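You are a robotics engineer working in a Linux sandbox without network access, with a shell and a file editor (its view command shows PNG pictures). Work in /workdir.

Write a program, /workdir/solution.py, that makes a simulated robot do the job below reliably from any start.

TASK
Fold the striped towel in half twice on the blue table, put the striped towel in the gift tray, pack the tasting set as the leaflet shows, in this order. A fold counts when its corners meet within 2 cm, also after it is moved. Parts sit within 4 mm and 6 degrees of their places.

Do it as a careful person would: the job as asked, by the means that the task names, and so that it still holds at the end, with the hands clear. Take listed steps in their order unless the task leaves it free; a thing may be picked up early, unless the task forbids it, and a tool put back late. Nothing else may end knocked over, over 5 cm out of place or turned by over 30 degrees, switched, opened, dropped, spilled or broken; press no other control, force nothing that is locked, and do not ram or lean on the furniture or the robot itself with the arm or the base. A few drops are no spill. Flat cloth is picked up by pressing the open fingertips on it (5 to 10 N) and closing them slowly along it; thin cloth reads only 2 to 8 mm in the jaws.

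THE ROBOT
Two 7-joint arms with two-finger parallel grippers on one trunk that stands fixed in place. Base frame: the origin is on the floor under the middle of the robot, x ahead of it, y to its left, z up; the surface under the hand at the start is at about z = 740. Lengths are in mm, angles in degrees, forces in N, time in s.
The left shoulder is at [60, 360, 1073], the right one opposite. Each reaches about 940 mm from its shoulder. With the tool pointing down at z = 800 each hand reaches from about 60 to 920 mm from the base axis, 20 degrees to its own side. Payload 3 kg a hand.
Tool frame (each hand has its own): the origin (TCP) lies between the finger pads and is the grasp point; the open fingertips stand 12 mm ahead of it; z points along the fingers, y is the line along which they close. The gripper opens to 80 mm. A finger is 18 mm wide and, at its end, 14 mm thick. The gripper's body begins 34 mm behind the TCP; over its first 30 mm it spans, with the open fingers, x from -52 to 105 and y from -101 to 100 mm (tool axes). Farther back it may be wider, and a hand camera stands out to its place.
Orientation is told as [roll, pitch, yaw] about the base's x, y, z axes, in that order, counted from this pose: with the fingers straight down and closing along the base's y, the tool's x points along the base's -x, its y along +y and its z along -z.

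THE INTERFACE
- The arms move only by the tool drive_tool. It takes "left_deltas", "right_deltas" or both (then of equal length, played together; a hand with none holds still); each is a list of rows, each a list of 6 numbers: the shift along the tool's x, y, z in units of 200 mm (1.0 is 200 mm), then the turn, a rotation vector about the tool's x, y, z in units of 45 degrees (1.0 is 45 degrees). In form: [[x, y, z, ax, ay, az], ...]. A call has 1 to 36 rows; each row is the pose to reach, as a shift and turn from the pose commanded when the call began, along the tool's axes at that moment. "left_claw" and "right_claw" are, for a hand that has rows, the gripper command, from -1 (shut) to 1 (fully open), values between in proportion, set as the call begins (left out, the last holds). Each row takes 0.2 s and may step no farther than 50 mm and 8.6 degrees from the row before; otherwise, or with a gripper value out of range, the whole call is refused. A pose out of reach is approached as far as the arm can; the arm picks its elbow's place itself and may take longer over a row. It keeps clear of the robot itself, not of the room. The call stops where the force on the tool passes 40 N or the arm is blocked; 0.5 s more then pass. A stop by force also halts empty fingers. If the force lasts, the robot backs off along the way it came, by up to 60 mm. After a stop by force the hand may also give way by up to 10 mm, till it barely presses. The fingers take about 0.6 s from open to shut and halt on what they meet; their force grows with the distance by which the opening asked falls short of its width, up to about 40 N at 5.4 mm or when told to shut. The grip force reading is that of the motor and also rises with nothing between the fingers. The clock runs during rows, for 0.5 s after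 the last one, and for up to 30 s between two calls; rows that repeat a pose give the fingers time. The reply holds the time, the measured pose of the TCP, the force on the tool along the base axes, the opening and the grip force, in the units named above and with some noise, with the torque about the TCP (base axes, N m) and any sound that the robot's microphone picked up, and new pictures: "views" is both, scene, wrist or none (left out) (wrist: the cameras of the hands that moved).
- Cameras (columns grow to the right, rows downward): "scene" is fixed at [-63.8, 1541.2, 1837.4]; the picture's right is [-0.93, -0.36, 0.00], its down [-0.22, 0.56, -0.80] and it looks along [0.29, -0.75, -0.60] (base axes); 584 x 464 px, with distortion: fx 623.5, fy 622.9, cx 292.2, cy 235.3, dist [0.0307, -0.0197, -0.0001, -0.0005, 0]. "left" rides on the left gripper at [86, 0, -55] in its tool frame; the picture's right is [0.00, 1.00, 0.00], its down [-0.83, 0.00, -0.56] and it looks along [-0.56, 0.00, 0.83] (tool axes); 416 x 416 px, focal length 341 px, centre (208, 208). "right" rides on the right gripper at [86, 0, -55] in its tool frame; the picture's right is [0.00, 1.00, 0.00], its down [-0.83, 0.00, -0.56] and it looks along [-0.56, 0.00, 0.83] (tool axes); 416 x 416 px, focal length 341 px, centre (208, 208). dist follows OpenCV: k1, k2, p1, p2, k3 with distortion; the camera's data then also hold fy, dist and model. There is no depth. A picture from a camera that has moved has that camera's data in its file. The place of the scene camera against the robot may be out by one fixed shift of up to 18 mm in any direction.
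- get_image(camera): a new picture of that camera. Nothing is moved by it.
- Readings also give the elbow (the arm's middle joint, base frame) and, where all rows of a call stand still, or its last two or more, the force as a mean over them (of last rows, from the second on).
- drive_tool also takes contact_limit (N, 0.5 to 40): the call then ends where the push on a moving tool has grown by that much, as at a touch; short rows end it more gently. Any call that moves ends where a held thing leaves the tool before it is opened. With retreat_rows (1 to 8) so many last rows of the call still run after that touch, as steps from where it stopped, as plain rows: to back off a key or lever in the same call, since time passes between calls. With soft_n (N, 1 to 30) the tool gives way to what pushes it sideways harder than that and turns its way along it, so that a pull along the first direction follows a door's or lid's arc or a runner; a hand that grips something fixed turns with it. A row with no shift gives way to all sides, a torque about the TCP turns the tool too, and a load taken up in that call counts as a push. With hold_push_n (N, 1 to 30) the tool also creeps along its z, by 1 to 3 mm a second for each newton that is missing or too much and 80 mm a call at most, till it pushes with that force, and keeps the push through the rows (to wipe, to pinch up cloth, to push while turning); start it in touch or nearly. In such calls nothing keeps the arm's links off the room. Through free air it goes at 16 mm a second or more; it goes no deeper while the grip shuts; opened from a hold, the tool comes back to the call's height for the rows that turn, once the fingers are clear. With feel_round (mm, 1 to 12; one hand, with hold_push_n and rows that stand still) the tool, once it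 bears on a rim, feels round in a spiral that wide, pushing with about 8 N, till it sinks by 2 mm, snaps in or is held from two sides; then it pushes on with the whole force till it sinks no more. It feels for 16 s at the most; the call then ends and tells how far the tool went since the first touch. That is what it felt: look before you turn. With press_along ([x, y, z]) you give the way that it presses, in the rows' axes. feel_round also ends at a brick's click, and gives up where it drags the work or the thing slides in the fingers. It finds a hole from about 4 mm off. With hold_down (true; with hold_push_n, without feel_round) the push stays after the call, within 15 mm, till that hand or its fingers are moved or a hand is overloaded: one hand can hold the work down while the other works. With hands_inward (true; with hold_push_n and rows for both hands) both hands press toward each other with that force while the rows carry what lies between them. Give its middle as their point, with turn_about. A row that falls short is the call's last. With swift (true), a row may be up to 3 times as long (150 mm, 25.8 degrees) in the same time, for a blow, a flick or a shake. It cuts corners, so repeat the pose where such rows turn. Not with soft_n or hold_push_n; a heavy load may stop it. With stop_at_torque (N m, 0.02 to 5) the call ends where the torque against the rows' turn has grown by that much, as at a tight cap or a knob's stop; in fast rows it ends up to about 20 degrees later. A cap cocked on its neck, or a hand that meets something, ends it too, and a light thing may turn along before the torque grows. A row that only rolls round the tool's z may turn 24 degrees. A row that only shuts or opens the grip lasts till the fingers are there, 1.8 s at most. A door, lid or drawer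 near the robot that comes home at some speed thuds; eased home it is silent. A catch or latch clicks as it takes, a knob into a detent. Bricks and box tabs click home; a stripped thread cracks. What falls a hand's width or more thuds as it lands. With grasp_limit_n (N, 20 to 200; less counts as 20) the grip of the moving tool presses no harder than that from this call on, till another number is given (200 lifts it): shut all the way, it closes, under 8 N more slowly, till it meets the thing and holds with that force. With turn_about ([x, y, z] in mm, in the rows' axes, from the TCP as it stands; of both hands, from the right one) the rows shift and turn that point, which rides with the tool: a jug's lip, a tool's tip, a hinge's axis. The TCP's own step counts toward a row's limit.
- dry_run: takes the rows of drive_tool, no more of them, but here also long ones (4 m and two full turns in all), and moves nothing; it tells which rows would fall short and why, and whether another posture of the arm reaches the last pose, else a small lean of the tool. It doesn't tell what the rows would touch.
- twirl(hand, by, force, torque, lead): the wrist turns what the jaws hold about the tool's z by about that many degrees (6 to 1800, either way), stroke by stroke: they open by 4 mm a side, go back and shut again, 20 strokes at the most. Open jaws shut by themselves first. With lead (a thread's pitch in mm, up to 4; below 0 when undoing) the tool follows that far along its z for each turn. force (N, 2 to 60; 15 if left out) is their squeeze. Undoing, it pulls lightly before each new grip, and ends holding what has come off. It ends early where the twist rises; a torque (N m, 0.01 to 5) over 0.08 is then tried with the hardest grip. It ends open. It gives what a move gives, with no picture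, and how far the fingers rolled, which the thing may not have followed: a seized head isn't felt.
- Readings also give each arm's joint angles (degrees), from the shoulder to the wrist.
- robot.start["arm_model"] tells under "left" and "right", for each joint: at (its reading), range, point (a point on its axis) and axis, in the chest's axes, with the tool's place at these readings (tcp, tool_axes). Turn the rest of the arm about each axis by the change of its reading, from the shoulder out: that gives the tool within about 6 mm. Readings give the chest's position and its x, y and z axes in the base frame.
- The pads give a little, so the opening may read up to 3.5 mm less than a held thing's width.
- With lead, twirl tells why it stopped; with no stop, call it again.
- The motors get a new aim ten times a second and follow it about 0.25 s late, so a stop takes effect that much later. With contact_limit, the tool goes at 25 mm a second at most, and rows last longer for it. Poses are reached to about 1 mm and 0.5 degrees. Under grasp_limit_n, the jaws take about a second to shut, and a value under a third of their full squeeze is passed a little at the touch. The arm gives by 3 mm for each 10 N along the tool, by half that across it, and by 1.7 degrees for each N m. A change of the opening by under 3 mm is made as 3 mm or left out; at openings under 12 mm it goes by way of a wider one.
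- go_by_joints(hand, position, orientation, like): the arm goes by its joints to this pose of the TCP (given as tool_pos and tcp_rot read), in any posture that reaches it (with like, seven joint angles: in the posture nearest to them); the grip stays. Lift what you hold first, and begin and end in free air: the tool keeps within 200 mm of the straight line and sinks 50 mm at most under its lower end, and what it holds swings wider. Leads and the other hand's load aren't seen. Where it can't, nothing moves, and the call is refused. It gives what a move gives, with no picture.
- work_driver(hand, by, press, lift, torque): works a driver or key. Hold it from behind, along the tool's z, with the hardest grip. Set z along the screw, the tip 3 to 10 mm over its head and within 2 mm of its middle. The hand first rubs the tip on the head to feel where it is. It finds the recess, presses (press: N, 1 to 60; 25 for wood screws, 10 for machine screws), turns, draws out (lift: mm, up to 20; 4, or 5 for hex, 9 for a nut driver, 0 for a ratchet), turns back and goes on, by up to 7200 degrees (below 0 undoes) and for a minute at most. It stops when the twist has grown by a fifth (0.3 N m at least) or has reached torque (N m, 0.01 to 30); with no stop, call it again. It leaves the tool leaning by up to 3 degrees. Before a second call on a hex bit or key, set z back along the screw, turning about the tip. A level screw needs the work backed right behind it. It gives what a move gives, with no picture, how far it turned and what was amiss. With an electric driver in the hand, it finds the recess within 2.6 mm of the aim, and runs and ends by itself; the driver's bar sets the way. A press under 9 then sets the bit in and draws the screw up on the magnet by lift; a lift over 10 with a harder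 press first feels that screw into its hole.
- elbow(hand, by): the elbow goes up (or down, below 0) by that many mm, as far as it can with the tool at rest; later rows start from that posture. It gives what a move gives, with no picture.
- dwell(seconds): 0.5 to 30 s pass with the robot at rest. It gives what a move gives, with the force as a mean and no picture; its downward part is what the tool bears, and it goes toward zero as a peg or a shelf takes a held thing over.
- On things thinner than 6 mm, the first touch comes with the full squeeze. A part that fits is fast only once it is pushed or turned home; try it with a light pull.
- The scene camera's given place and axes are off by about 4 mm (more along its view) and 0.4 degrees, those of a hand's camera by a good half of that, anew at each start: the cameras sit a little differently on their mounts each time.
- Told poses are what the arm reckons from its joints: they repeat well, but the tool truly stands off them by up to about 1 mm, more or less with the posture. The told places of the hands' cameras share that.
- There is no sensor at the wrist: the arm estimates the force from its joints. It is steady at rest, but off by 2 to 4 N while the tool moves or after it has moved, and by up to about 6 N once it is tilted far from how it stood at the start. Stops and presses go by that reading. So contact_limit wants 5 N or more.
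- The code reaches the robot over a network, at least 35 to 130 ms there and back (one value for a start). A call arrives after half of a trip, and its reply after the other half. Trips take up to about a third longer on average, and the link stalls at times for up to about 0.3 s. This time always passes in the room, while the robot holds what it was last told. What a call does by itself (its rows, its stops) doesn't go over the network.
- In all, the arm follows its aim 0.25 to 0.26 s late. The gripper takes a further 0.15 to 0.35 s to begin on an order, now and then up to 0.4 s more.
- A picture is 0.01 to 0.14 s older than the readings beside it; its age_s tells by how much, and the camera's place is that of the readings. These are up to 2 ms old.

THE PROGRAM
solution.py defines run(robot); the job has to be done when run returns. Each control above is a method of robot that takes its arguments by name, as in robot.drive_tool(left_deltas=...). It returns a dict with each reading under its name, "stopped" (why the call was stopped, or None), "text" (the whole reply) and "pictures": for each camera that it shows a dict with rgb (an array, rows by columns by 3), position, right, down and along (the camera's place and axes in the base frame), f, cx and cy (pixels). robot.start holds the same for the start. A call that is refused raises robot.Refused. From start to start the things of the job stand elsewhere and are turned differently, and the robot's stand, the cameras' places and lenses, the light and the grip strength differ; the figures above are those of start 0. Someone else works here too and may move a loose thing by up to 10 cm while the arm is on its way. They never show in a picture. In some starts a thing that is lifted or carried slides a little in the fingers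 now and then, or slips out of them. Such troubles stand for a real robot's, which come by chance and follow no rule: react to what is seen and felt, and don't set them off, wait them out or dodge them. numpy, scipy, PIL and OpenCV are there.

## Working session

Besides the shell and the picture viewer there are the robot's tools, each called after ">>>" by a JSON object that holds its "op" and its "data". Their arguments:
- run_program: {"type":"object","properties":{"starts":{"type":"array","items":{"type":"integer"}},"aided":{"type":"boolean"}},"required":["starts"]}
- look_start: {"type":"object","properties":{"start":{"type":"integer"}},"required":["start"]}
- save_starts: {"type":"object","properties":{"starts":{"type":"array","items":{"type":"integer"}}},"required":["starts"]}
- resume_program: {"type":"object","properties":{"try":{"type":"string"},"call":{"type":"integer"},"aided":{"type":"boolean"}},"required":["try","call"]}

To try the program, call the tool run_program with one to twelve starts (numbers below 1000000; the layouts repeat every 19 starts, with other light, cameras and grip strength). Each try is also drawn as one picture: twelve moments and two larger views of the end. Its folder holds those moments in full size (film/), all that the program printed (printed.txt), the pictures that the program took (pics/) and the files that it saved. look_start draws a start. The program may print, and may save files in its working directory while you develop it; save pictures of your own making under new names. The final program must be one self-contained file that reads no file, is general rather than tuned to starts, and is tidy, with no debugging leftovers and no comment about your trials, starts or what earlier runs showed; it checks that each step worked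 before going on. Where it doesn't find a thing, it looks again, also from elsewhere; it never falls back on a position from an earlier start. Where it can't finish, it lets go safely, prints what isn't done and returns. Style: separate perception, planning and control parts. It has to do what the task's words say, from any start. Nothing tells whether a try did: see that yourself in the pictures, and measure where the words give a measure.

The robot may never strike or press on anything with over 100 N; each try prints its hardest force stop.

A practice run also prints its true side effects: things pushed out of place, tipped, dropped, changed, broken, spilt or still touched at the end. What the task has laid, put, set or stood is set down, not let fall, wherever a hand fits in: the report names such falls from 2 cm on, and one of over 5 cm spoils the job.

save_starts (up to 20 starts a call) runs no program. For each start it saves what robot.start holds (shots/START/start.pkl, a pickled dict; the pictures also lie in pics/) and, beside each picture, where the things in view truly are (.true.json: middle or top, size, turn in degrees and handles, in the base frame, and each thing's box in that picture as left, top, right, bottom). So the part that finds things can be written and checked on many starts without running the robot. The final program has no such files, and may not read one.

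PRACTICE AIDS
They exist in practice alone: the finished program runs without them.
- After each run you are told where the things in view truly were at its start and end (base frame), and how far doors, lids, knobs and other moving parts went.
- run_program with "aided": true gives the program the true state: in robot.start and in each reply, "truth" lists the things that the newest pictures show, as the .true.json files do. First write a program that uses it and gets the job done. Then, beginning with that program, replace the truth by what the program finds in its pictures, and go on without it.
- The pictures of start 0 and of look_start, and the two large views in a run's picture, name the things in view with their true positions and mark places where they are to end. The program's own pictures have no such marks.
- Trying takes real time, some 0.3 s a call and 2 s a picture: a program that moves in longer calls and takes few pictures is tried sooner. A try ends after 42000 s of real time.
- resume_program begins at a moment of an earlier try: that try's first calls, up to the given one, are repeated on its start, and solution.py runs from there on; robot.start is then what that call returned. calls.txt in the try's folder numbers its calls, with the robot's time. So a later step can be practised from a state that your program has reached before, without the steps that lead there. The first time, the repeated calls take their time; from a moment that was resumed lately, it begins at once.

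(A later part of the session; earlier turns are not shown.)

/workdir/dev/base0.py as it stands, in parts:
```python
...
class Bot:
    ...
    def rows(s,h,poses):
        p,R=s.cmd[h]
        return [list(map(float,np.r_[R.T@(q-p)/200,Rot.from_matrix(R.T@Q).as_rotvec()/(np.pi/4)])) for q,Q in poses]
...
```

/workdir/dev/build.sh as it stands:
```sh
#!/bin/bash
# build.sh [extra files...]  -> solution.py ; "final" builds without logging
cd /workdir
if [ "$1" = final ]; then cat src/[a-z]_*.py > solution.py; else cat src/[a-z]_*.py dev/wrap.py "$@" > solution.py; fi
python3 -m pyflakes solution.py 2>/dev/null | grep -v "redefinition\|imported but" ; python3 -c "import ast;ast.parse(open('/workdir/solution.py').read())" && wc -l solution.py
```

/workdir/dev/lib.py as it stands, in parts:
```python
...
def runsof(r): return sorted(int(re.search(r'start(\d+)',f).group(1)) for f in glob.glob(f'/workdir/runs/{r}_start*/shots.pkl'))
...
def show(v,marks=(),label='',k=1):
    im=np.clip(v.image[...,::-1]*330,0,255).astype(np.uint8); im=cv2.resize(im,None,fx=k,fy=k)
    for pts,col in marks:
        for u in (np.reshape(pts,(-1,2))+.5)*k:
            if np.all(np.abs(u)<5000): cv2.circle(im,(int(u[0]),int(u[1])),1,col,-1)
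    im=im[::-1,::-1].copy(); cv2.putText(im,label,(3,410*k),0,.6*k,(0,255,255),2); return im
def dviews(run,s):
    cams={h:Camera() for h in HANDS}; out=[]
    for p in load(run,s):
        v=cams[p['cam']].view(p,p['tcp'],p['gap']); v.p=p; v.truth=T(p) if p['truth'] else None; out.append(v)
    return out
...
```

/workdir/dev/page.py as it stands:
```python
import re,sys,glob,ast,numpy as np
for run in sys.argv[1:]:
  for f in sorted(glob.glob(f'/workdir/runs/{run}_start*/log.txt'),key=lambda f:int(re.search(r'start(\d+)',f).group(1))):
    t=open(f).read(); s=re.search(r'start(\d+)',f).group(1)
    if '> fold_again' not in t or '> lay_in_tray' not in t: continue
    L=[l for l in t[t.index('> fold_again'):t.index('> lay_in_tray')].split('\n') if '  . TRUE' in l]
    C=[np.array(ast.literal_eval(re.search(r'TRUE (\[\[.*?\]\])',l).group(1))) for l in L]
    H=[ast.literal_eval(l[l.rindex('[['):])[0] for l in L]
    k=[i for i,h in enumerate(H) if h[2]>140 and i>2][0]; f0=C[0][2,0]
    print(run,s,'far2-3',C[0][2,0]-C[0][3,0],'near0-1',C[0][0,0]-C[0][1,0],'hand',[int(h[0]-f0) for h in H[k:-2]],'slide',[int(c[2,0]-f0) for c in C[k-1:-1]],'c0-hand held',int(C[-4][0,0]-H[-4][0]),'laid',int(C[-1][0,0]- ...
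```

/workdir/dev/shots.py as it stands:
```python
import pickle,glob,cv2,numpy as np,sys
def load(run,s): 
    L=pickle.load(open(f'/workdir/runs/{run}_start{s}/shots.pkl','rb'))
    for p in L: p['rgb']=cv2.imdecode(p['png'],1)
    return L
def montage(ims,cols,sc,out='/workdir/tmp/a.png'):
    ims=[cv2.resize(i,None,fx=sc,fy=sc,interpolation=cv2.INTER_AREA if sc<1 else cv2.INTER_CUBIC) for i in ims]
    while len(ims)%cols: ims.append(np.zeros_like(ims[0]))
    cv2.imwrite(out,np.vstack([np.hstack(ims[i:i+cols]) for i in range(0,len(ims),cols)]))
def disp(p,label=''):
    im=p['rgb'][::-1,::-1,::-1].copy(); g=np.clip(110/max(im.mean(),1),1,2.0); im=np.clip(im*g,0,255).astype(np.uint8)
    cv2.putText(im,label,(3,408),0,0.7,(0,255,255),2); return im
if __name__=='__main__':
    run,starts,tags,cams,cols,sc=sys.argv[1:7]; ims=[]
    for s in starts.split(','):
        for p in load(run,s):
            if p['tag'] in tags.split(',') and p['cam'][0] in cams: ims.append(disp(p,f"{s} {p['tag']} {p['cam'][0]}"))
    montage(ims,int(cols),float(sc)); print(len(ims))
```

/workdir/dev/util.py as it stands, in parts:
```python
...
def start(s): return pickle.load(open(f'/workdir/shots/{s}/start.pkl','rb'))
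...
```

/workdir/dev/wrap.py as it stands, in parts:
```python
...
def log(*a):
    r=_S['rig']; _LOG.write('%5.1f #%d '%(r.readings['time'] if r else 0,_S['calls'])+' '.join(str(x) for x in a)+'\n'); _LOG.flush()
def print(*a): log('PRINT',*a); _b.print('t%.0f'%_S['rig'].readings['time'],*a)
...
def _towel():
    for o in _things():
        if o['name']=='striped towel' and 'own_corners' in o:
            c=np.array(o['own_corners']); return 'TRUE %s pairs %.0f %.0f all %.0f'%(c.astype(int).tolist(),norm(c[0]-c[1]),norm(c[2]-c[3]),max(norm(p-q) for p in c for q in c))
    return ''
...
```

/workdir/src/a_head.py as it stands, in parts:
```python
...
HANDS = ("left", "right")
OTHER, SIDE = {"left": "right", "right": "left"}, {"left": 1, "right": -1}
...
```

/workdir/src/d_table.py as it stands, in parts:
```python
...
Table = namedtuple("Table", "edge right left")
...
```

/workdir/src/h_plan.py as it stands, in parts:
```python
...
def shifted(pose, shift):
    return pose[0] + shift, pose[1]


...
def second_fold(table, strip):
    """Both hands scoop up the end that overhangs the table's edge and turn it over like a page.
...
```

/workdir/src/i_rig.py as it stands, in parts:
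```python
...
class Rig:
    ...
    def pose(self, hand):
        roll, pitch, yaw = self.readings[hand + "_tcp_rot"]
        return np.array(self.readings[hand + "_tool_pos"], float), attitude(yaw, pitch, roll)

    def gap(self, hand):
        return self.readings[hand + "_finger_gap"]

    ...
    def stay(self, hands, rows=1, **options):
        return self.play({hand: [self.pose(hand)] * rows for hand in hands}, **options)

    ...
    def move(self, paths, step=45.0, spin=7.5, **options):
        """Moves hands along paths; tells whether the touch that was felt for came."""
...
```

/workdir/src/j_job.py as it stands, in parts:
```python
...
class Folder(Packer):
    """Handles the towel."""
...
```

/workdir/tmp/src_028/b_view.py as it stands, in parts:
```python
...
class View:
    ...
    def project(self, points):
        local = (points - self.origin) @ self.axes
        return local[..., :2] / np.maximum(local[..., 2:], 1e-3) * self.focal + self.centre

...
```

```bash
cd /workdir && grep -A24 "does not go in" runs/032_start137/log.txt | tail -n 19 | cut -c1-200; grep blue_begins runs/032_start*/log.txt | cut -c1-200; python3 dev/page.py 028 024
```

```text
440.1 #256   confirm green lid [ 420.7 -625.4    0. ] tilt 0.0 sc 0.94 moved 2.1 TRUE caddy lid d[0.3, -0.6, 0.0] tilt 0 
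441.8 #258   confirm green lid [ 420.4 -625.4    0. ] tilt 0.0 sc 0.84 moved 0.3 TRUE caddy lid d[0.6, -0.6, 0.0] tilt 0 
444.2 #260   feel False z 14.2 off [0.5, -0.2, -0.8] F [0.5, 0.4, 0.3] j35 [-2, 5] 
445.8 #261 > insert (right yaw 64 pitch 0 cost 1)
451.1 #263   measure_held green lid [ 464.6 -438.   132.3] tilt 0.1 sc 0.73 moved [-0.5, -0.3, 0.3] TRUE caddy lid d[-0.6, 0.0, 0.7] tilt 1 
451.1 #263   measure_seat [ 449.6 -470.1] sup 0.78 
455.0 #266   feel True z 82.4 off [0.3, 0.1, 17.8] F [0.1, 0.8, -0.5] j35 [8, -3] 
457.1 #268   measure_held green lid [ 464.9 -438.5  131.4] tilt 0.3 sc 0.70 moved [0.0, -0.3, 0.3] TRUE caddy lid d[0.1, -0.5, 0.6] tilt 0 
457.1 #268   measure_seat [ 449.9 -470.3] sup 0.82 
461.1 #271   feel True z 82.2 off [0.2, -0.8, 17.3] F [-0.2, 0.6, 0.5] j35 [8, -2] 
463.2 #273   measure_held green lid [ 466.2 -437.2  131.3] tilt 0.6 sc 0.74 moved [-0.5, 0.1, -0.4] TRUE caddy lid d[-0.3, -0.8, 0.7] tilt 0 
463.2 #273   measure_seat [ 450.3 -470.6] sup 0.82 
467.2 #276   feel True z 82.0 off [-0.1, 0.1, 17.4] F [0.1, 0.3, -0.1] j35 [7, -5] 
469.3 #278   measure_held green lid [ 466.2 -438.5  132.3] tilt 1.8 sc 0.88 moved [0.1, 0.1, 0.0] TRUE caddy lid d[-1.0, -0.3, 0.7] tilt 2 
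469.3 #278   measure_seat [ 450.3 -470.4] sup 0.85 
473.4 #281   feel True z 82.0 off [-0.3, 0.0, 17.4] F [0.5, -0.6, -0.2] j35 [7, -9] 
475.4 #283   measure_held green lid [ 466.6 -437.8  132.1] tilt 0.4 sc 0.73 moved [-0.0, -0.1, -0.3] TRUE caddy lid d[-0.7, -0.2, 0.9] tilt 1 
475.4 #283   measure_seat [ 450.4 -470.5] sup 0.83 
480.6 #286   feel True z 68.8 off [0.2, 0.1, 4.5] F [-0.5, 0.3, 0.8] j35 [6, -4] 
runs/032_start134/log.txt:195.7 #101   blue_begins 526.9 from 526.9 TRUE [[491, 57, 809], [490, 57, 808], [550, 49, 741], [550, 52, 743]] pairs 1 4 all 90 
runs/032_start134/log.txt:195.7 #101   blue_begins 531.9 from 526.9 TRUE [[491, 57, 809], [490, 57, 808], [550, 49, 741], [550, 52, 743]] pairs 1 4 all 90 
runs/032_start135/log.txt:117.3 #53   blue_begins 623.8 from 627.3 TRUE [[591, 113, 810], [590, 112, 810], [625, 114, 741], [624, 117, 743]] pairs 1 4 all 77 
runs/032_start135/log.txt:117.3 #53   blue_begins 622.6 from 627.3 TRUE [[591, 113, 810], [590, 112, 810], [625, 114, 741], [624, 117, 743]] pairs 1 4 all 77 
runs/032_start136/log.txt:130.9 #65   blue_begins 577.8 from 577.8 TRUE [[543, 57, 813], [542, 55, 812], [604, 48, 741], [604, 51, 743]] pairs 2 4 all 95 
runs/032_start136/log.txt:130.9 #65   blue_begins 583.3 from 577.8 TRUE [[543, 57, 813], [542, 55, 812], [604, 48, 741], [604, 51, 743]] pairs 2 4 all 95 
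runs/032_start137/log.txt:141.1 #74   blue_begins 621.5 from 625.3 TRUE [[592, 36, 814], [589, 38, 808], [622, 56, 742], [615, 58, 742]] pairs 7 7 all 81 
runs/032_start137/log.txt:141.1 #74   blue_begins 620.9 from 625.3 TRUE [[592, 36, 814], [589, 38, 808], [622, 56, 742], [615, 58, 742]] pairs 7 7 all 81 
runs/032_start138/log.txt:131.2 #60   blue_begins 528.3 from 529.0 TRUE [[494, 108, 811], [493, 107, 809], [530, 110, 741], [530, 113, 743]] pairs 2 4 all 79 
runs/032_start138/log.txt:131.2 #60   blue_begins 532.8 from 529.0 TRUE [[494, 108, 811], [493, 107, 809], [530, 110, 741], [530, 113, 743]] pairs 2 4 all 79 
runs/032_start139/log.txt:109.4 #53   blue_begins 627.9 from 627.5 TRUE [[594, 55, 813], [593, 53, 812], [629, 58, 741], [629, 61, 743]] pairs 2 4 all 80 
runs/032_start139/log.txt:109.4 #53   blue_begins 632.8 from 627.5 TRUE [[594, 55, 813], [593, 53, 812], [629, 58, 741], [629, 61, 743]] pairs 2 4 all 80 
runs/032_start140/log.txt: 96.0 #41   blue_begins 574.3 from 576.9 TRUE [[542, 51, 812], [540, 49, 811], [575, 55, 741], [575, 58, 743]] pairs 3 4 all 78 
runs/032_start140/log.txt: 96.0 #41   blue_begins 569.8 from 576.9 TRUE [[542, 51, 812], [540, 49, 811], [575, 55, 741], [575, 58, 743]] pairs 3 4 all 78 
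runs/032_start142/log.txt: 96.4 #41   blue_begins 576.0 from 576.9 TRUE [[541, 81, 811], [540, 79, 810], [577, 82, 741], [577, 85, 743]] pairs 2 4 all 79 
runs/032_start142/log.txt: 96.4 #41   blue_begins 576.9 from 576.9 TRUE [[541, 81, 811], [540, 79, 810], [577, 82, 741], [577, 85, 743]] pairs 2 4 all 79 
028 0 far2-3 1 near0-1 -2 hand [-131, -31, -2, -2] slide [0, 8, 9, 15, 15, 15] c0-hand held 1 laid 18 8 | end [1, -9, 0, -1] [3, 5, 0, 3]
028 1 far2-3 1 near0-1 -2 hand [-130, -32, -3, -2] slide [0, 6, 6, 11, 11, 11] c0-hand held 1 laid 15 6 | end [1, -8, 0, -1] [2, 5, 0, 3]
028 2 far2-3 1 near0-1 -2 hand [-128, -30, -1, -1] slide [1, 9, 9, 19, 19, 19] c0-hand held 3 laid 21 16 | end [1, -4, 0, 0] [4, 5, 0, 4]
028 3 far2-3 0 near0-1 -2 hand [-128, -29, 0, 0] slide [0, 6, 6, 16, 17, 17] c0-hand held 2 laid 19 14 | end [2, -3, 0, 0] [1, 2, 0, 3]
028 4 far2-3 7 near0-1 -5 hand [-130, -32, -3, -3] slide [1, 1, 1, 2, 2, 2] c0-hand held 3 laid 22 10 | end [17, 5, 0, -7] [-2, 0, 0, 2]
028 5 far2-3 0 near0-1 -3 hand [-130, -31, -2, -1] slide [0, 5, 5, 15, 14, 14] c0-hand held 2 laid 18 11 | end [2, -5, 0, 0] [0, 1, 0, 2]
028 6 far2-3 1 near0-1 -2 hand [-128, -30, -1, 0] slide [0, 11, 12, 22, 22, 22] c0-hand held 3 laid 20 15 | end [-3, -8, 0, 0] [6, 7, 0, 5]
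028 7 far2-3 0 near0-1 -3 hand [-129, -29, -1, -1] slide [0, 6, 8, 17, 17, 17] c0-hand held 1 laid 18 11 | end [0, -7, 0, 0] [2, 5, 0, 3]
028 9 far2-3 0 near0-1 -2 hand [-128, -30, -1, 0] slide [1, 6, 6, 12, 12, 12] c0-hand held 1 laid 14 6 | end [1, -7, 0, 0] [2, 4, 0, 3]
028 11 far2-3 1 near0-1 -3 hand [-129, -31, -2, -2] slide [0, 10, 11, 19, 19, 19] c0-hand held 2 laid 22 14 | end [1, -7, 0, 0] [3, 6, 0, 4]
028 15 far2-3 0 near0-1 -2 hand [-130, -31, -2, -2] slide [0, 7, 7, 11, 11, 11] c0-hand held 1 laid 15 6 | end [2, -7, 0, 0] [1, 3, 0, 3]
028 16 far2-3 0 near0-1 -2 hand [-127, -28, -1, 0] slide [0, 8, 9, 19, 19, 19] c0-hand held 3 laid 22 16 | end [2, -4, 0, 0] [5, 7, 0, 3]
024 0 far2-3 1 near0-1 -2 hand [-130, -32, -5, -5] slide [0, 3, 4, 8, 8, 8] c0-hand held 0 laid 14 6 | end [1, -7, 0, 0] [-1, 2, 0, 3]
024 2 far2-3 0 near0-1 -2 hand [-127, -28, -1, -1] slide [0, 2, 3, 8, 7, 7] c0-hand held 2 laid 17 13 | end [9, 5, 0, 0] [4, 3, 0, 3]
024 5 far2-3 1 near0-1 -3 hand [-131, -32, -6, -6] slide [0, 1, 2, 11, 10, 10] c0-hand held 2 laid 18 11 | end [2, -5, 0, 0] [0, 1, 0, 3]
024 7 far2-3 0 near0-1 -2 hand [-128, -31, -3, -3] slide [0, 3, 3, 13, 12, 12] c0-hand held 1 laid 16 8 | end [1, -7, 0, 0] [0, 3, 0, 3]
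024 8 far2-3 0 near0-1 -3 hand [-130, -30, -3, -3] slide [0, 5, 6, 14, 14, 14] c0-hand held 1 laid 18 9 | end [1, -8, 0, -1] [0, 2, 0, 3]
024 9 far2-3 1 near0-1 -2 hand [-130, -31, -4, -4] slide [0, 3, 3, 9, 9, 9] c0-hand held 0 laid 15 6 | end [2, -7, 0, -1] [0, 2, 0, 3]
024 10 far2-3 2 near0-1 -2 hand [-132, -32, -6, -6] slide [0, 6, 6, 9, 9, 9] c0-hand held 1 laid 16 8 | end [1, -7, 0, -1] [1, 2, 0, 3]
024 12 far2-3 1 near0-1 -2 hand [-130, -31, -4, -4] slide [0, 3, 3, 4, 5, 5] c0-hand held -1 laid 12 5 | end [3, -4, 0, -1] [-2, -1, 0, 3]
024 15 far2-3 1 near0-1 -3 hand [-129, -31, -5, -5] slide [0, 3, 3, 8, 8, 8] c0-hand held 0 laid 15 6 | end [2, -7, 0, 0] [0, 2, 0, 3]
```

```bash
cd /workdir && cat > dev/v1.py <<'E'
exec(open('/workdir/dev/lib.py').read())
ims=[]
for s in (134,136,139):
    V=[v for v in dviews('032',s) if 'fold_again' in v.p['tag']]
    for v in V:
        t=[o for o in v.truth if o['name']=='striped towel'][0]
        ims.append(show(v,[(v.project(np.array(t['own_corners'])),(0,0,255))],f'{s} {v.p["cam"]}'))
cv2.imwrite('/workdir/tmp/a.png',np.vstack([np.hstack(ims[0::2]),np.hstack(ims[1::2])]))
E
python3 dev/v1.py
```

```text
(no output)
```

View /workdir/tmp/a.png

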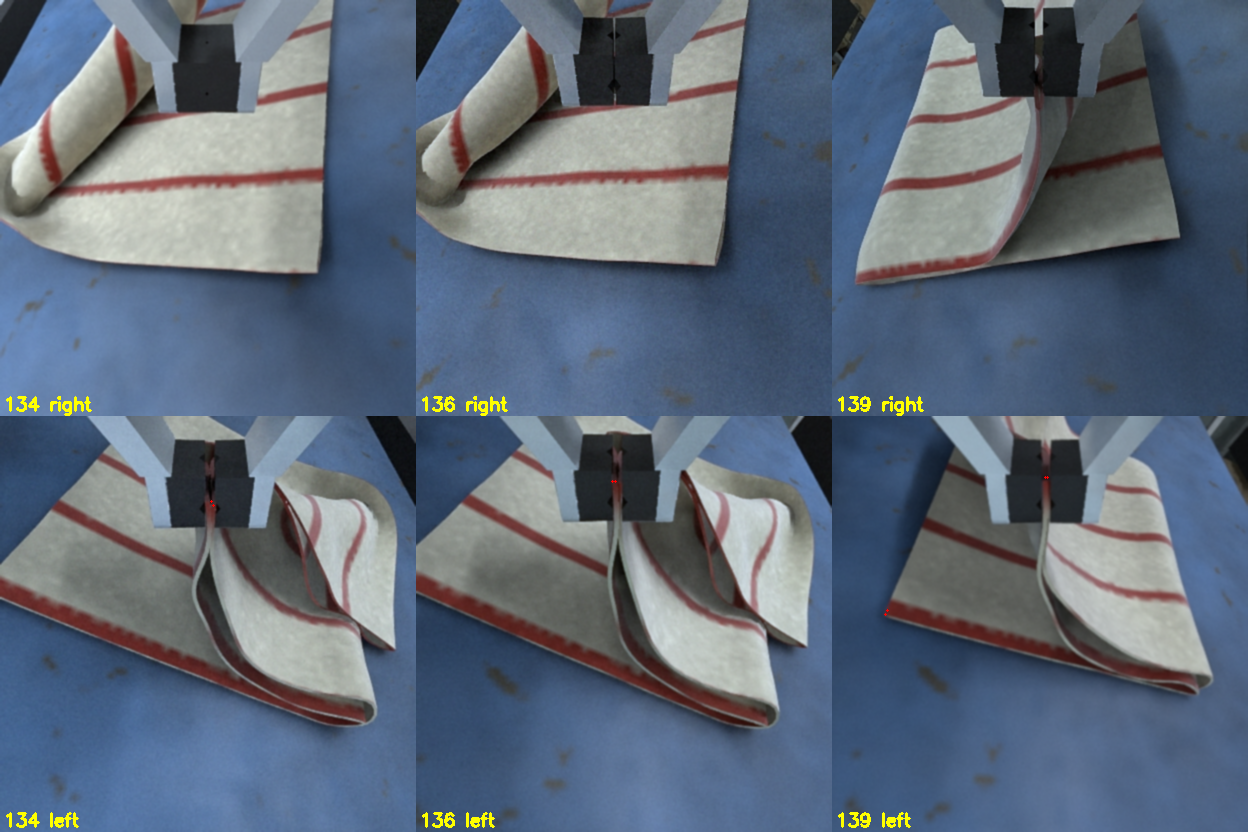

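```bash
cd /workdir && for s in 134 136 139; do echo == $s; grep -B3 "> fold_again" runs/032_start$s/log.txt | cut -c1-250 | tail -n 3; awk '/> fold_again/,/> lay_in_tray/' runs/032_start$s/log.txt | cut -c1-240; done
```

```text
== 134
160.8 #84   find_cloth [[276.4, 63.4], [276.3, -136.8], [575.3, -140.3], [573.4, 63.5]] sides [298. 202.] TRUE [[277, 62, 743], [279, 60, 741], [575, 58, 741], [575, 60, 743]] pairs 3 3 all 298 
174.6 #91   find_cloth [[240.0, 62.2], [240.0, -137.1], [522.5, -139.4], [519.3, 63.9]] sides [280.9 201.3] TRUE [[224, 62, 736], [226, 60, 734], [522, 58, 741], [522, 61, 743]] pairs 3 4 all 298 
174.6 #91 > fold_again
174.6 #91 > fold_again
177.7 #92   . TRUE [[224, 62, 736], [226, 60, 734], [522, 58, 741], [522, 61, 743]] pairs 3 4 all 298 [[317.0, 70.0, 174.0], [317.0, -139.0, 174.0]]
179.8 #93   . TRUE [[224, 62, 736], [226, 60, 734], [522, 58, 741], [522, 61, 743]] pairs 3 4 all 298 [[248.0, 40.0, 49.0], [247.0, -109.0, 49.0]]
181.3 #94   . TRUE [[224, 62, 736], [226, 60, 734], [522, 58, 741], [522, 61, 743]] pairs 3 4 all 298 [[252.0, 40.0, 6.0], [254.0, -109.0, 6.0]]
183.9 #95   . TRUE [[241, 57, 776], [240, 56, 769], [522, 58, 741], [522, 61, 743]] pairs 7 4 all 283 [[273.0, 40.0, 46.0], [272.0, -109.0, 45.0]]
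185.6 #96   . TRUE [[247, 53, 784], [245, 53, 778], [522, 58, 741], [522, 61, 743]] pairs 6 4 all 280 [[263.0, 40.0, 46.0], [264.0, -109.0, 45.0]]
187.0 #97   . TRUE [[260, 51, 787], [254, 51, 781], [522, 58, 741], [522, 61, 743]] pairs 8 4 all 271 [[256.0, 40.0, 44.0], [256.0, -108.0, 45.0]]
188.7 #98   . TRUE [[247, 51, 784], [248, 51, 781], [522, 58, 741], [522, 61, 743]] pairs 3 4 all 278 [[247.0, 40.0, 42.0], [246.0, -108.0, 42.0]]
191.5 #99   . TRUE [[392, 58, 892], [391, 57, 890], [543, 51, 741], [543, 53, 743]] pairs 2 3 all 214 [[392.0, 46.0, 151.0], [392.0, -104.0, 150.0]]
194.8 #100   . TRUE [[490, 57, 810], [489, 57, 809], [550, 49, 741], [550, 52, 743]] pairs 1 4 all 92 [[490.0, 46.0, 69.0], [491.0, -103.0, 71.0]]
195.7 #101   . TRUE [[491, 57, 809], [490, 57, 808], [550, 49, 741], [550, 52, 743]] pairs 1 4 all 90 [[490.0, 46.0, 69.0], [491.0, -103.0, 70.0]]
195.7 #101   blue_begins 526.9 from 526.9 TRUE [[491, 57, 809], [490, 57, 808], [550, 49, 741], [550, 52, 743]] pairs 1 4 all 90 
195.7 #101   blue_begins 531.9 from 526.9 TRUE [[491, 57, 809], [490, 57, 808], [550, 49, 741], [550, 52, 743]] pairs 1 4 all 90 
197.4 #102   . TRUE [[517, 57, 770], [516, 57, 769], [560, 48, 741], [561, 51, 743]] pairs 1 4 all 53 [[516.0, 46.0, 29.0], [521.0, -103.0, 28.0]]
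198.7 #103   . TRUE [[526, 55, 766], [523, 53, 763], [560, 49, 741], [561, 51, 743]] pairs 5 3 all 43 [[516.0, 46.0, 29.0], [520.0, -104.0, 28.0]]
202.3 #104   . TRUE [[538, 53, 746], [528, 52, 753], [560, 49, 741], [561, 51, 743]] pairs 12 3 all 34 [[475.0, 46.0, 178.0], [480.0, -104.0, 179.0]]
203.5 #105   . TRUE [[538, 53, 746], [528, 52, 753], [560, 49, 741], [561, 51, 743]] pairs 12 3 all 34 [[475.0, 116.0, 238.0], [481.0, -174.0, 238.0]]
208.5 #107   find_cloth [[377.9, 102.2], [354.1, -97.5], [507.7, -142.0], [556.5, 55.6]] sides [172.2 202.4] TRUE [[538, 53, 746], [528, 52, 753], [560, 49, 741], [561, 51, 743]] pairs 12 3 all 34 
208.5 #107 > lay_in_tray
== 136
 93.9 #48   find_cloth [[326.3, 61.2], [326.5, -138.1], [623.6, -138.3], [626.8, 63.7]] sides [298.8 200.6] TRUE [[326, 61, 743], [328, 58, 741], [625, 59, 741], [624, 61, 743]] pairs 4 3 all 299 
108.3 #55   find_cloth [[291.0, 60.8], [291.0, -137.3], [570.3, -137.6], [573.4, 64.5]] sides [280.9 200.1] TRUE [[274, 62, 736], [276, 59, 734], [571, 59, 741], [571, 62, 743]] pairs 4 4 all 297 
108.3 #55 > fold_again
108.3 #55 > fold_again
111.2 #56   . TRUE [[274, 62, 736], [276, 59, 734], [571, 59, 741], [571, 62, 743]] pairs 4 4 all 297 [[369.0, 68.0, 174.0], [369.0, -141.0, 174.0]]
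113.7 #57   . TRUE [[274, 62, 736], [276, 59, 734], [571, 59, 741], [571, 62, 743]] pairs 4 4 all 297 [[298.0, 38.0, 49.0], [298.0, -110.0, 49.0]]
115.2 #58   . TRUE [[274, 62, 736], [276, 59, 734], [571, 59, 741], [571, 62, 743]] pairs 4 4 all 297 [[305.0, 40.0, 6.0], [304.0, -111.0, 6.0]]
117.8 #59   . TRUE [[291, 56, 778], [290, 54, 770], [571, 59, 741], [571, 62, 743]] pairs 8 4 all 283 [[325.0, 38.0, 46.0], [324.0, -110.0, 45.0]]
120.0 #60   . TRUE [[298, 53, 785], [297, 52, 779], [571, 59, 741], [571, 62, 743]] pairs 6 4 all 277 [[315.0, 39.0, 45.0], [316.0, -110.0, 46.0]]
122.4 #61   . TRUE [[309, 49, 790], [306, 48, 784], [571, 59, 741], [571, 62, 743]] pairs 7 4 all 269 [[307.0, 39.0, 44.0], [307.0, -110.0, 44.0]]
124.3 #62   . TRUE [[298, 49, 786], [299, 48, 783], [572, 59, 741], [571, 62, 743]] pairs 3 4 all 278 [[299.0, 39.0, 42.0], [299.0, -110.0, 42.0]]
127.3 #63   . TRUE [[444, 56, 894], [443, 55, 892], [598, 50, 741], [598, 53, 743]] pairs 2 4 all 217 [[444.0, 46.0, 150.0], [445.0, -102.0, 150.0]]
130.1 #64   . TRUE [[543, 56, 813], [542, 55, 812], [604, 48, 741], [604, 51, 743]] pairs 2 4 all 95 [[542.0, 46.0, 70.0], [542.0, -103.0, 70.0]]
130.9 #65   . TRUE [[543, 57, 813], [542, 55, 812], [604, 48, 741], [604, 51, 743]] pairs 2 4 all 95 [[541.0, 47.0, 70.0], [542.0, -102.0, 70.0]]
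130.9 #65   blue_begins 577.8 from 577.8 TRUE [[543, 57, 813], [542, 55, 812], [604, 48, 741], [604, 51, 743]] pairs 2 4 all 95 
130.9 #65   blue_begins 583.3 from 577.8 TRUE [[543, 57, 813], [542, 55, 812], [604, 48, 741], [604, 51, 743]] pairs 2 4 all 95 
132.7 #66   . TRUE [[568, 57, 771], [567, 55, 770], [615, 46, 741], [616, 49, 743]] pairs 2 4 all 57 [[567.0, 47.0, 28.0], [572.0, -102.0, 27.0]]
133.9 #67   . TRUE [[578, 55, 767], [574, 53, 764], [615, 47, 741], [616, 49, 743]] pairs 5 3 all 47 [[567.0, 46.0, 27.0], [572.0, -103.0, 27.0]]
137.5 #68   . TRUE [[590, 53, 749], [580, 52, 753], [615, 47, 741], [616, 49, 743]] pairs 11 3 all 37 [[526.0, 47.0, 178.0], [532.0, -103.0, 178.0]]
138.7 #69   . TRUE [[590, 53, 749], [580, 52, 753], [615, 47, 741], [616, 49, 743]] pairs 11 3 all 37 [[526.0, 117.0, 238.0], [532.0, -174.0, 238.0]]
143.6 #71   find_cloth [[430.9, 107.8], [404.9, -93.0], [552.8, -140.5], [614.3, 52.8]] sides [173.4 202.6] TRUE [[590, 53, 749], [580, 52, 753], [615, 47, 741], [616, 49, 743]] pairs 11 3 all 37 
143.6 #71 > lay_in_tray
== 139
 74.1 #36   find_cloth [[372.8, 62.8], [374.9, -136.0], [671.5, -135.7], [672.1, 63.8]] sides [298.  199.2] TRUE [[373, 61, 743], [375, 58, 741], [672, 59, 741], [672, 62, 743]] pairs 4 4 all 299 
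 87.8 #43   find_cloth [[342.0, 61.4], [342.0, -135.8], [621.3, -136.0], [621.6, 64.0]] sides [279.5 198.6] TRUE [[324, 61, 736], [326, 58, 734], [622, 59, 741], [622, 62, 743]] pairs 4 4 all 298 
 87.8 #43 > fold_again
 87.8 #43 > fold_again
 91.1 #44   . TRUE [[324, 61, 736], [326, 58, 734], [622, 59, 741], [622, 62, 743]] pairs 4 4 all 298 [[419.0, 69.0, 174.0], [420.0, -140.0, 173.0]]
 93.1 #45   . TRUE [[324, 61, 736], [326, 58, 734], [622, 59, 741], [622, 62, 743]] pairs 4 4 all 298 [[348.0, 39.0, 49.0], [350.0, -109.0, 49.0]]
 94.5 #46   . TRUE [[324, 61, 736], [326, 58, 734], [622, 59, 741], [622, 62, 743]] pairs 4 4 all 298 [[355.0, 40.0, 5.0], [354.0, -110.0, 5.0]]
 97.0 #47   . TRUE [[343, 54, 779], [341, 52, 772], [622, 59, 741], [622, 62, 743]] pairs 8 4 all 283 [[375.0, 39.0, 45.0], [375.0, -110.0, 46.0]]
 99.2 #48   . TRUE [[352, 50, 786], [349, 49, 780], [622, 59, 741], [622, 62, 743]] pairs 7 4 all 276 [[366.0, 40.0, 46.0], [366.0, -109.0, 45.0]]
101.5 #49   . TRUE [[360, 46, 791], [356, 45, 785], [622, 59, 741], [622, 62, 743]] pairs 7 4 all 270 [[357.0, 39.0, 45.0], [358.0, -110.0, 45.0]]
103.4 #50   . TRUE [[347, 48, 786], [347, 46, 784], [622, 59, 741], [622, 62, 743]] pairs 3 4 all 279 [[348.0, 39.0, 42.0], [349.0, -110.0, 42.0]]
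106.2 #51   . TRUE [[494, 55, 894], [493, 53, 892], [629, 58, 741], [629, 61, 743]] pairs 3 4 all 204 [[493.0, 46.0, 150.0], [493.0, -103.0, 149.0]]
108.6 #52   . TRUE [[594, 54, 813], [593, 53, 812], [629, 58, 741], [629, 61, 743]] pairs 2 4 all 80 [[592.0, 46.0, 70.0], [592.0, -103.0, 70.0]]
109.4 #53   . TRUE [[594, 55, 813], [593, 53, 812], [629, 58, 741], [629, 61, 743]] pairs 2 4 all 80 [[592.0, 46.0, 69.0], [592.0, -103.0, 70.0]]
109.4 #53   blue_begins 627.9 from 627.5 TRUE [[594, 55, 813], [593, 53, 812], [629, 58, 741], [629, 61, 743]] pairs 2 4 all 80 
109.4 #53   blue_begins 632.8 from 627.5 TRUE [[594, 55, 813], [593, 53, 812], [629, 58, 741], [629, 61, 743]] pairs 2 4 all 80 
111.0 #54   . TRUE [[619, 54, 772], [618, 52, 771], [636, 58, 741], [637, 61, 743]] pairs 2 4 all 36 [[617.0, 46.0, 28.0], [622.0, -103.0, 28.0]]
112.1 #55   . TRUE [[628, 57, 767], [625, 58, 765], [636, 59, 741], [637, 62, 743]] pairs 4 4 all 27 [[617.0, 46.0, 28.0], [622.0, -103.0, 27.0]]
115.5 #56   . TRUE [[637, 60, 748], [632, 61, 750], [636, 59, 741], [636, 62, 743]] pairs 5 4 all 10 [[576.0, 46.0, 178.0], [582.0, -104.0, 178.0]]
116.7 #57   . TRUE [[637, 60, 748], [632, 61, 750], [636, 59, 741], [636, 62, 743]] pairs 5 4 all 10 [[576.0, 116.0, 237.0], [582.0, -174.0, 237.0]]
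121.4 #59   find_cloth [[486.3, 74.7], [474.9, -127.2], [624.4, -133.6], [636.1, 63.9]] sides [149.9 200.1] TRUE [[637, 60, 748], [632, 61, 750], [636, 59, 741], [636, 62, 743]] pairs 5 4 all 10 
121.4 #59 > lay_in_tray
```

```bash
cd /workdir && cat dev/x_cloth.py; sed -n 88,104p runs/032_start134/calls.txt | cut -c1-250; ls runs/032_start134; grep -h "survey\|inspect" runs/032_start134/log.txt | cut -c1-300; diff <(sed -n '/^def page_pose/,/^def trail/p' tmp/src_028/h_plan.py) <(sed -n '/^def page_pose/,/^def trail/p' src/h_plan.py); diff <(sed -n '/def fold_again/,/def lay_in/p' tmp/src_028/j_job.py) <(sed -n '/def fold_again/,/def let_go/p' src/j_job.py)
```

```text
VAR={0:((22,16),76,8),1:((12,9),56,8),2:((22,16),50,9)}
def _run(robot):
    w=Folder(robot); k=int(abs(robot.start['left_tool_pos'][0])*10)%3; off,op,push=VAR[k]; log('VARIANT',k,VAR[k])
    try:
        w.survey(); w.clear_for_folding(); w.fold_once(); w.fold_again()
        rig,scene=w.rig,w.scene; log('> lay_in_tray')
        pinch,path=drag_to_tray(scene,scene.towel+np.subtract(off,(22,16)))
        w.travel('right',shifted(pinch,Z*42),jaws=op)
        rig.press_on_cloth('right',pinch,op,push); rig.look('right')
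        if rig.stay(['right'],jaws=0,grasp_limit_n=30,hold_push_n=push): rig.stay(['right'],2,jaws=0,grasp_limit_n=30)
        rig.look('right'); log("pinch ('right', %.1f"%rig.gap('right'),_towel())
        rig.move({'right':path},25); rig.stay(['right'],jaws=36); rig.shift(['right'],Z*120)
        views=w.watch(above(scene.tray.compartment(),15),330,[30]); share_in_tray(views,scene.table,scene.tray)
    except Trouble as t: print(t)
88 169.8 s drive_tool
89 171.1 s drive_tool
90 173.7 s drive_tool
91 174.6 s drive_tool
92 177.7 s drive_tool
93 179.8 s drive_tool
94 181.3 s drive_tool
95 183.9 s drive_tool
96 185.6 s drive_tool
97 187.0 s drive_tool
98 188.7 s drive_tool
99 191.5 s drive_tool
100 194.8 s drive_tool
101 195.7 s drive_tool
102 197.4 s drive_tool
103 198.7 s drive_tool
104 202.3 s drive_tool
calls.txt
film
film.png
log.txt
pics
printed.txt
shots.pkl
solution.py
 11.1 #6   survey (Table(edge=241.16476012497654, right=-738.0, left=462.0), [array([-1.7,  1. ,  0.9]), array([-2.5, -0.1,  1. ])], [3, 3]) (5.1s)
27c27
<                  (crease + 72, 1, 120, -13), (far - 30, 1, 70, -22), (far - 1, 1, 28, -22))]
---
>                  (crease + 72, 1, 120, -13), (far - 30, 1, 70, -22))]
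29a30,34
> 
> 
> def page_landing(hand, pose, far):
>     """The pose that lays the page's end on the far end of the lower half."""
>     return page_pose(hand, far - 11, pose[0][1], 28, -22)
2,4c2,3
<         rig, scene = self.rig, self.scene
<         self.draw_to_edge()
<         plan = second_fold(scene.table, scene.towel)
---
>         rig, strip = self.rig, self.scene.towel
>         plan = second_fold(self.scene.table, strip)
11,13c10,15
<         for stage, step in ((slice(3), 20), (slice(3, 5), 15), (slice(5, 6), 12)):
<             rig.move({hand: page[stage] for hand, (_, _, page) in plan.items()}, step)
<         rig.stay(HANDS, jaws=24)
---
>         rig.move({hand: page[:3] for hand, (_, _, page) in plan.items()}, 20)
>         rig.move({hand: page[3:] for hand, (_, _, page) in plan.items()}, 15)
>         far, (right, left) = strip[2:, 0].mean(), strip[2:, 1]
>         ends = [blue_begins([view], far + 6, right + 8, left - 8, 2, (18, 8, 3)) for view in rig.look(*HANDS)]
>         rig.move({hand: [page_landing(hand, rig.pose(hand), np.clip(end, far - 3, far + 18))] for hand, end in zip(HANDS, ends)}, 12)
>         rig.set_jaws(HANDS, 24)
16c18
<         self.measure_towel(scene.towel[2:].mean(0) - (PACKAGE_DEPTH / 2, 0), 8, PACKAGE_DEPTH, STRIP_WIDTH, 30)
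---
>         return strip[2:].mean(0) - (PACKAGE_DEPTH / 2, 0), 2
18c20
<     def lay_in_tray(self):
---
>     def let_go_of_towel(self):
```

```bash
cd /workdir && cat > dev/x_page.py <<'E'
import ast as _ast, re as _re, glob as _glob
def _setup(robot):
    """rebuild scene for a resumed try, from the earlier log"""
    w=Folder(robot); t=robot.start['time']
    for f in sorted(_glob.glob('/workdir/runs/*_start*/log.txt'),reverse=True):
        pass
    return w
KNOWN={174.6:([[240.0, 62.2], [240.0, -137.1], [522.5, -139.4], [519.3, 63.9]],),108.3:([[291.0, 60.8], [291.0, -137.3], [570.3, -137.6], [573.4, 64.5]],),87.8:([[342.0, 61.4], [342.0, -135.8], [621.3, -136.0], [621.6, 64.0]],)}
class _Sc: pass
def _run(robot):
    w=Folder(robot); rig=w.rig; t=min(KNOWN,key=lambda k:abs(k-robot.start['time'])); strip=np.array(KNOWN[t][0])
    edge={174.6:241.2,108.3:291.5,87.8:342}[t]
    plan=second_fold(Table(edge,-700,400),strip)
    def snap(): 
        rig.stay(HANDS,views='wrist'); log('gaps',rig.gap('left'),rig.gap('right'),_towel())
    rig.move({hand: [shifted(scoop[0], (70, SIDE[hand] * 30, 50))] for hand, (scoop, _, _) in plan.items()}, jaws=80)
    rig.move({hand: scoop[:2] for hand, (scoop, _, _) in plan.items()}, 25)
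    rig.move({hand: scoop[2:3] for hand, (scoop, _, _) in plan.items()}, 12); snap()
    rig.move({hand: scoop[3:] for hand, (scoop, _, _) in plan.items()}, 6, 3); snap()
    for opening in plan["left"][1]:
        rig.move({hand: [rig.pose(hand), closing[opening]] for hand, (_, closing, _) in plan.items()}, 9, jaws=opening); snap()
    for k in range(3):
        rig.move({hand: page[k:k+1] for hand, (_, _, page) in plan.items()}, 20); snap()
E
dev/build.sh dev/x_page.py
```

```text
1806 solution.py
```

>>> {"op": "resume_program", "data": {"try": "032_start136", "call": 55, "aided": true}}

```text
start 136: the program ran to its end; ended at 135 s after 18 calls; force stops 0; side effects: set towel is still touched; picture: runs/033_start136/film.png
truly, at the start (base frame, mm): striped towel middle [510.0, -90.0, 741.0], its own corners [[361.0, 106.0, 741.0], [363.0, -288.0, 742.0], [660.0, -287.0, 741.0], [658.0, 108.0, 741.0]], 98% lying open; blue table top [640.0, -90.0, 740.0], turned -90.0 degrees; gift tray top [531.0, -505.0, 745.0], turned -107.0 degrees; gift tray middle [563.0, -515.0, 752.0], turned -107.0 degrees; tea caddy middle [681.0, 223.0, 772.0], turned 96.0 degrees; tea caddy middle [605.0, 367.0, 772.0], turned 143.0 degrees; tasting cup middle [552.0, 183.0, 765.0], turned 32.0 degrees; cup infuser middle [382.0, 297.0, 760.0], turned 85.0 degrees; cup lid middle [706.0, 382.0, 752.0], turned 126.0 degrees; caddy lid middle [506.0, 289.0, 749.0], turned -94.0 degrees; caddy lid middle [466.0, 153.0, 749.0], turned -107.0 degrees
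truly, at the end (base frame, mm): striped towel middle [469.0, -31.0, 778.0], its own corners [[443.0, 58.0, 891.0], [442.0, 57.0, 890.0], [578.0, 58.0, 741.0], [577.0, 61.0, 743.0]], 27% lying open; blue table top [640.0, -90.0, 740.0], turned -90.0 degrees; gift tray middle [563.0, -515.0, 752.0], turned -107.0 degrees; tea caddy middle [681.0, 223.0, 772.0], turned 96.0 degrees; tea caddy middle [605.0, 367.0, 772.0], turned 143.0 degrees; tasting cup middle [582.0, 205.0, 765.0], turned 36.0 degrees; cup infuser middle [382.0, 297.0, 760.0], turned 85.0 degrees; cup lid middle [706.0, 382.0, 752.0], turned 126.0 degrees; caddy lid middle [506.0, 289.0, 749.0], turned -94.0 degrees; caddy lid middle [438.0, 205.0, 749.0], turned -114.0 degrees; leaflet middle [861.0, -34.0, 873.0], turned -89.0 degrees
```

```bash
cd /workdir && grep gaps runs/033_start136/log.txt | cut -c1-200; cat > dev/v2.py <<'E'
exec(open('/workdir/dev/lib.py').read())
run,s=sys.argv[1],int(sys.argv[2])
L=load(run,s); rows={h:[] for h in HANDS}
for p in L:
    im=np.ascontiguousarray(p['rgb'][::-1,::-1,::-1]); im=cv2.resize(im[:330,40:376],None,fx=.75,fy=.75); cv2.putText(im,'%s %d g%.1f'%(p['cam'],p['call'],p['gap']),(3,240),0,.5,(0,255,255),1); rows[p['cam']].append(im)
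n=len(rows['left'])//2
cv2.imwrite('/workdir/tmp/a.png',np.vstack([np.hstack(rows[h][k*n:k*n+n]) for h in HANDS for k in (0,1)]))
E
python3 dev/v2.py 033 136
```

```text
115.7 #4 gaps 80.1 80.1 TRUE [[274, 62, 736], [276, 59, 734], [571, 59, 741], [571, 62, 743]] pairs 4 4 all 297
119.0 #6 gaps 80.1 80.1 TRUE [[291, 56, 778], [290, 54, 771], [571, 59, 741], [571, 62, 743]] pairs 7 4 all 283
122.2 #8 gaps 50.1 50.1 TRUE [[301, 51, 787], [299, 50, 781], [572, 59, 741], [571, 62, 743]] pairs 6 4 all 276
125.5 #10 gaps 23.0 24.1 TRUE [[311, 49, 790], [307, 48, 784], [571, 59, 741], [571, 62, 743]] pairs 7 4 all 268
128.3 #12 gaps 2.5 2.2 TRUE [[300, 50, 784], [300, 48, 782], [572, 59, 741], [571, 62, 743]] pairs 3 4 all 276
130.4 #14 gaps 2.5 2.2 TRUE [[331, 52, 821], [331, 51, 819], [572, 59, 741], [572, 62, 743]] pairs 2 4 all 254
133.0 #16 gaps 2.5 2.2 TRUE [[394, 55, 876], [393, 53, 875], [574, 59, 741], [574, 61, 743]] pairs 2 3 all 225
135.2 #18 gaps 2.5 2.2 TRUE [[443, 58, 891], [442, 57, 890], [578, 58, 741], [577, 61, 743]] pairs 2 4 all 202
```

View /workdir/tmp/a.png

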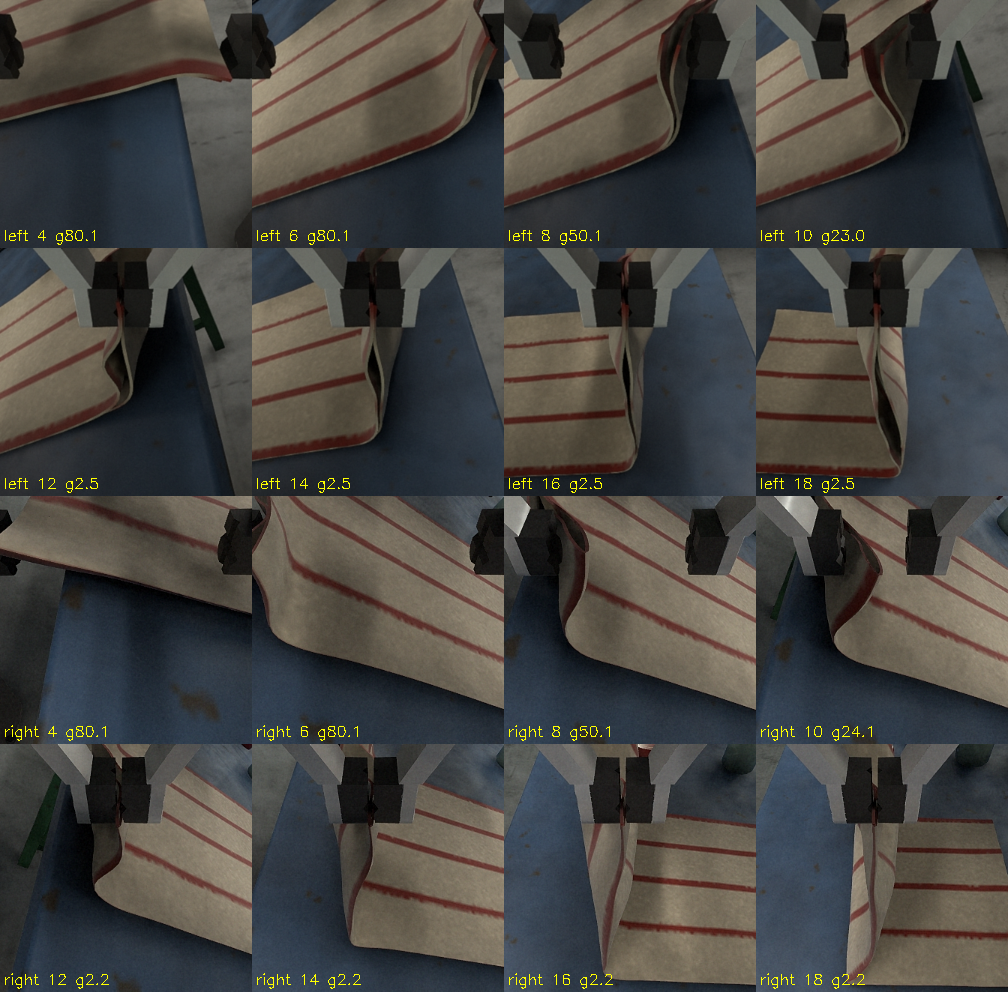

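```bash
cd /workdir && python3 - <<'E'
exec(open('/workdir/dev/lib.py').read())
for s in runsof('032'):
    print(s,[(p['cam'],p['gap']) for p in load('032',s) if 'fold_again' in p['tag']])
E
cat > dev/x_look.py <<'E'
def _run(robot):
    w=Folder(robot); rig=w.rig
    _b.print(robot.start['text'][:1500])
    for k in range(2):
        rig.stay(HANDS,views='wrist'); log('gaps',rig.gap('left'),rig.gap('right'),_towel())
E
dev/build.sh dev/x_look.py
```

```text
134 [('right', 0.0), ('left', 2.6)]
135 [('right', 2.6), ('left', 2.5)]
136 [('right', 0.6), ('left', 2.5)]
137 [('right', 2.6), ('left', 2.2)]
138 [('right', 2.3), ('left', 2.6)]
139 [('right', 2.2), ('left', 2.5)]
140 [('right', 2.7), ('left', 2.5)]
142 [('right', 2.3), ('left', 2.5)]
1788 solution.py
```

>>> {"op": "resume_program", "data": {"try": "032_start136", "call": 62, "aided": true}}

```text
start 136: the program ran to its end; ended at 126 s after 2 calls; force stops 0; side effects: set towel is still touched; picture: runs/034_start136/film.png
truly, at the start (base frame, mm): striped towel middle [510.0, -90.0, 741.0], its own corners [[361.0, 106.0, 741.0], [363.0, -288.0, 742.0], [660.0, -287.0, 741.0], [658.0, 108.0, 741.0]], 98% lying open; blue table top [640.0, -90.0, 740.0], turned -90.0 degrees; gift tray top [531.0, -505.0, 745.0], turned -107.0 degrees; gift tray middle [563.0, -515.0, 752.0], turned -107.0 degrees; tea caddy middle [681.0, 223.0, 772.0], turned 96.0 degrees; tea caddy middle [605.0, 367.0, 772.0], turned 143.0 degrees; tasting cup middle [552.0, 183.0, 765.0], turned 32.0 degrees; cup infuser middle [382.0, 297.0, 760.0], turned 85.0 degrees; cup lid middle [706.0, 382.0, 752.0], turned 126.0 degrees; caddy lid middle [506.0, 289.0, 749.0], turned -94.0 degrees;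 caddy lid middle [466.0, 153.0, 749.0], turned -107.0 degrees
truly, at the end (base frame, mm): striped towel middle [424.0, -36.0, 744.0], its own corners [[298.0, 49.0, 786.0], [299.0, 48.0, 783.0], [572.0, 59.0, 741.0], [571.0, 62.0, 743.0]], 48% lying open; blue table top [640.0, -90.0, 740.0], turned -90.0 degrees; gift tray top [531.0, -505.0, 745.0], turned -107.0 degrees; gift tray middle [563.0, -515.0, 752.0], turned -107.0 degrees; tea caddy middle [681.0, 223.0, 772.0], turned 96.0 degrees; tea caddy middle [605.0, 367.0, 772.0], turned 143.0 degrees; tasting cup middle [582.0, 205.0, 765.0], turned 36.0 degrees; cup infuser middle [382.0, 297.0, 760.0], turned 85.0 degrees; cup lid middle [706.0, 382.0, 752.0], turned 126.0 degrees; caddy lid middle [506.0, 289.0, 749.0], turned -94.0 degrees; caddy lid middle [438.0, 205.0, 749.0], turned -114.0 degrees
time: 124.3
left_tool_pos: [299.5, 39.1, 782.5]
left_tcp_rot: [32.1, 0.0, -89.9]
left_wrist_force: [3.1, -3.3, 3.0]
left_moment: [0.36, 0.45, 0.18]
left_finger_gap: 2.5
left_finger_force: 35.1
left_joint angles: [49.5, 16.7, 5.5, 149.4, -101.7, 27.8, 62.9]
left_elbow: [164.0, 226.0, 1352.1]
right_tool_pos: [298.6, -110.5, 781.9]
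right_tcp_rot: [-32.2, -0.3, 90.0]
right_wrist_force: [-0.1, -1.1, 0.9]
right_moment: [0.08, -0.06, 0.16]
right_finger_gap: 0.6
right_finger_force: 0.0
right_joint angles: [18.0, 13.7, 28.7, 158.2, -116.3, 31.9, 68.5]
right_elbow: [186.0, -278.2, 1363.0]
left joints allow a turn about the tool's z of: [270.0, -50.0]
right joints allow a turn about the tool's z of: [50.0, -280.0]
chest position: [0.1, 0.1, 1073.1]
chest axes: [[1.0, 0.0, 0.0], [0.0, 1.0, 0.0001], [0.0, -0.0001, 1.0]]
```

```bash
cd /workdir && python3 - <<'E'
exec(open('/workdir/dev/lib.py').read())
L=load('034',136)[:2]
cv2.imwrite('/workdir/tmp/a.png',np.hstack([cv2.resize(np.clip(p['rgb'][::-1,::-1,::-1]*1.8,0,255).astype(np.uint8),None,fx=1.5,fy=1.5) for p in L]))
E
```

```text
(no output)
```

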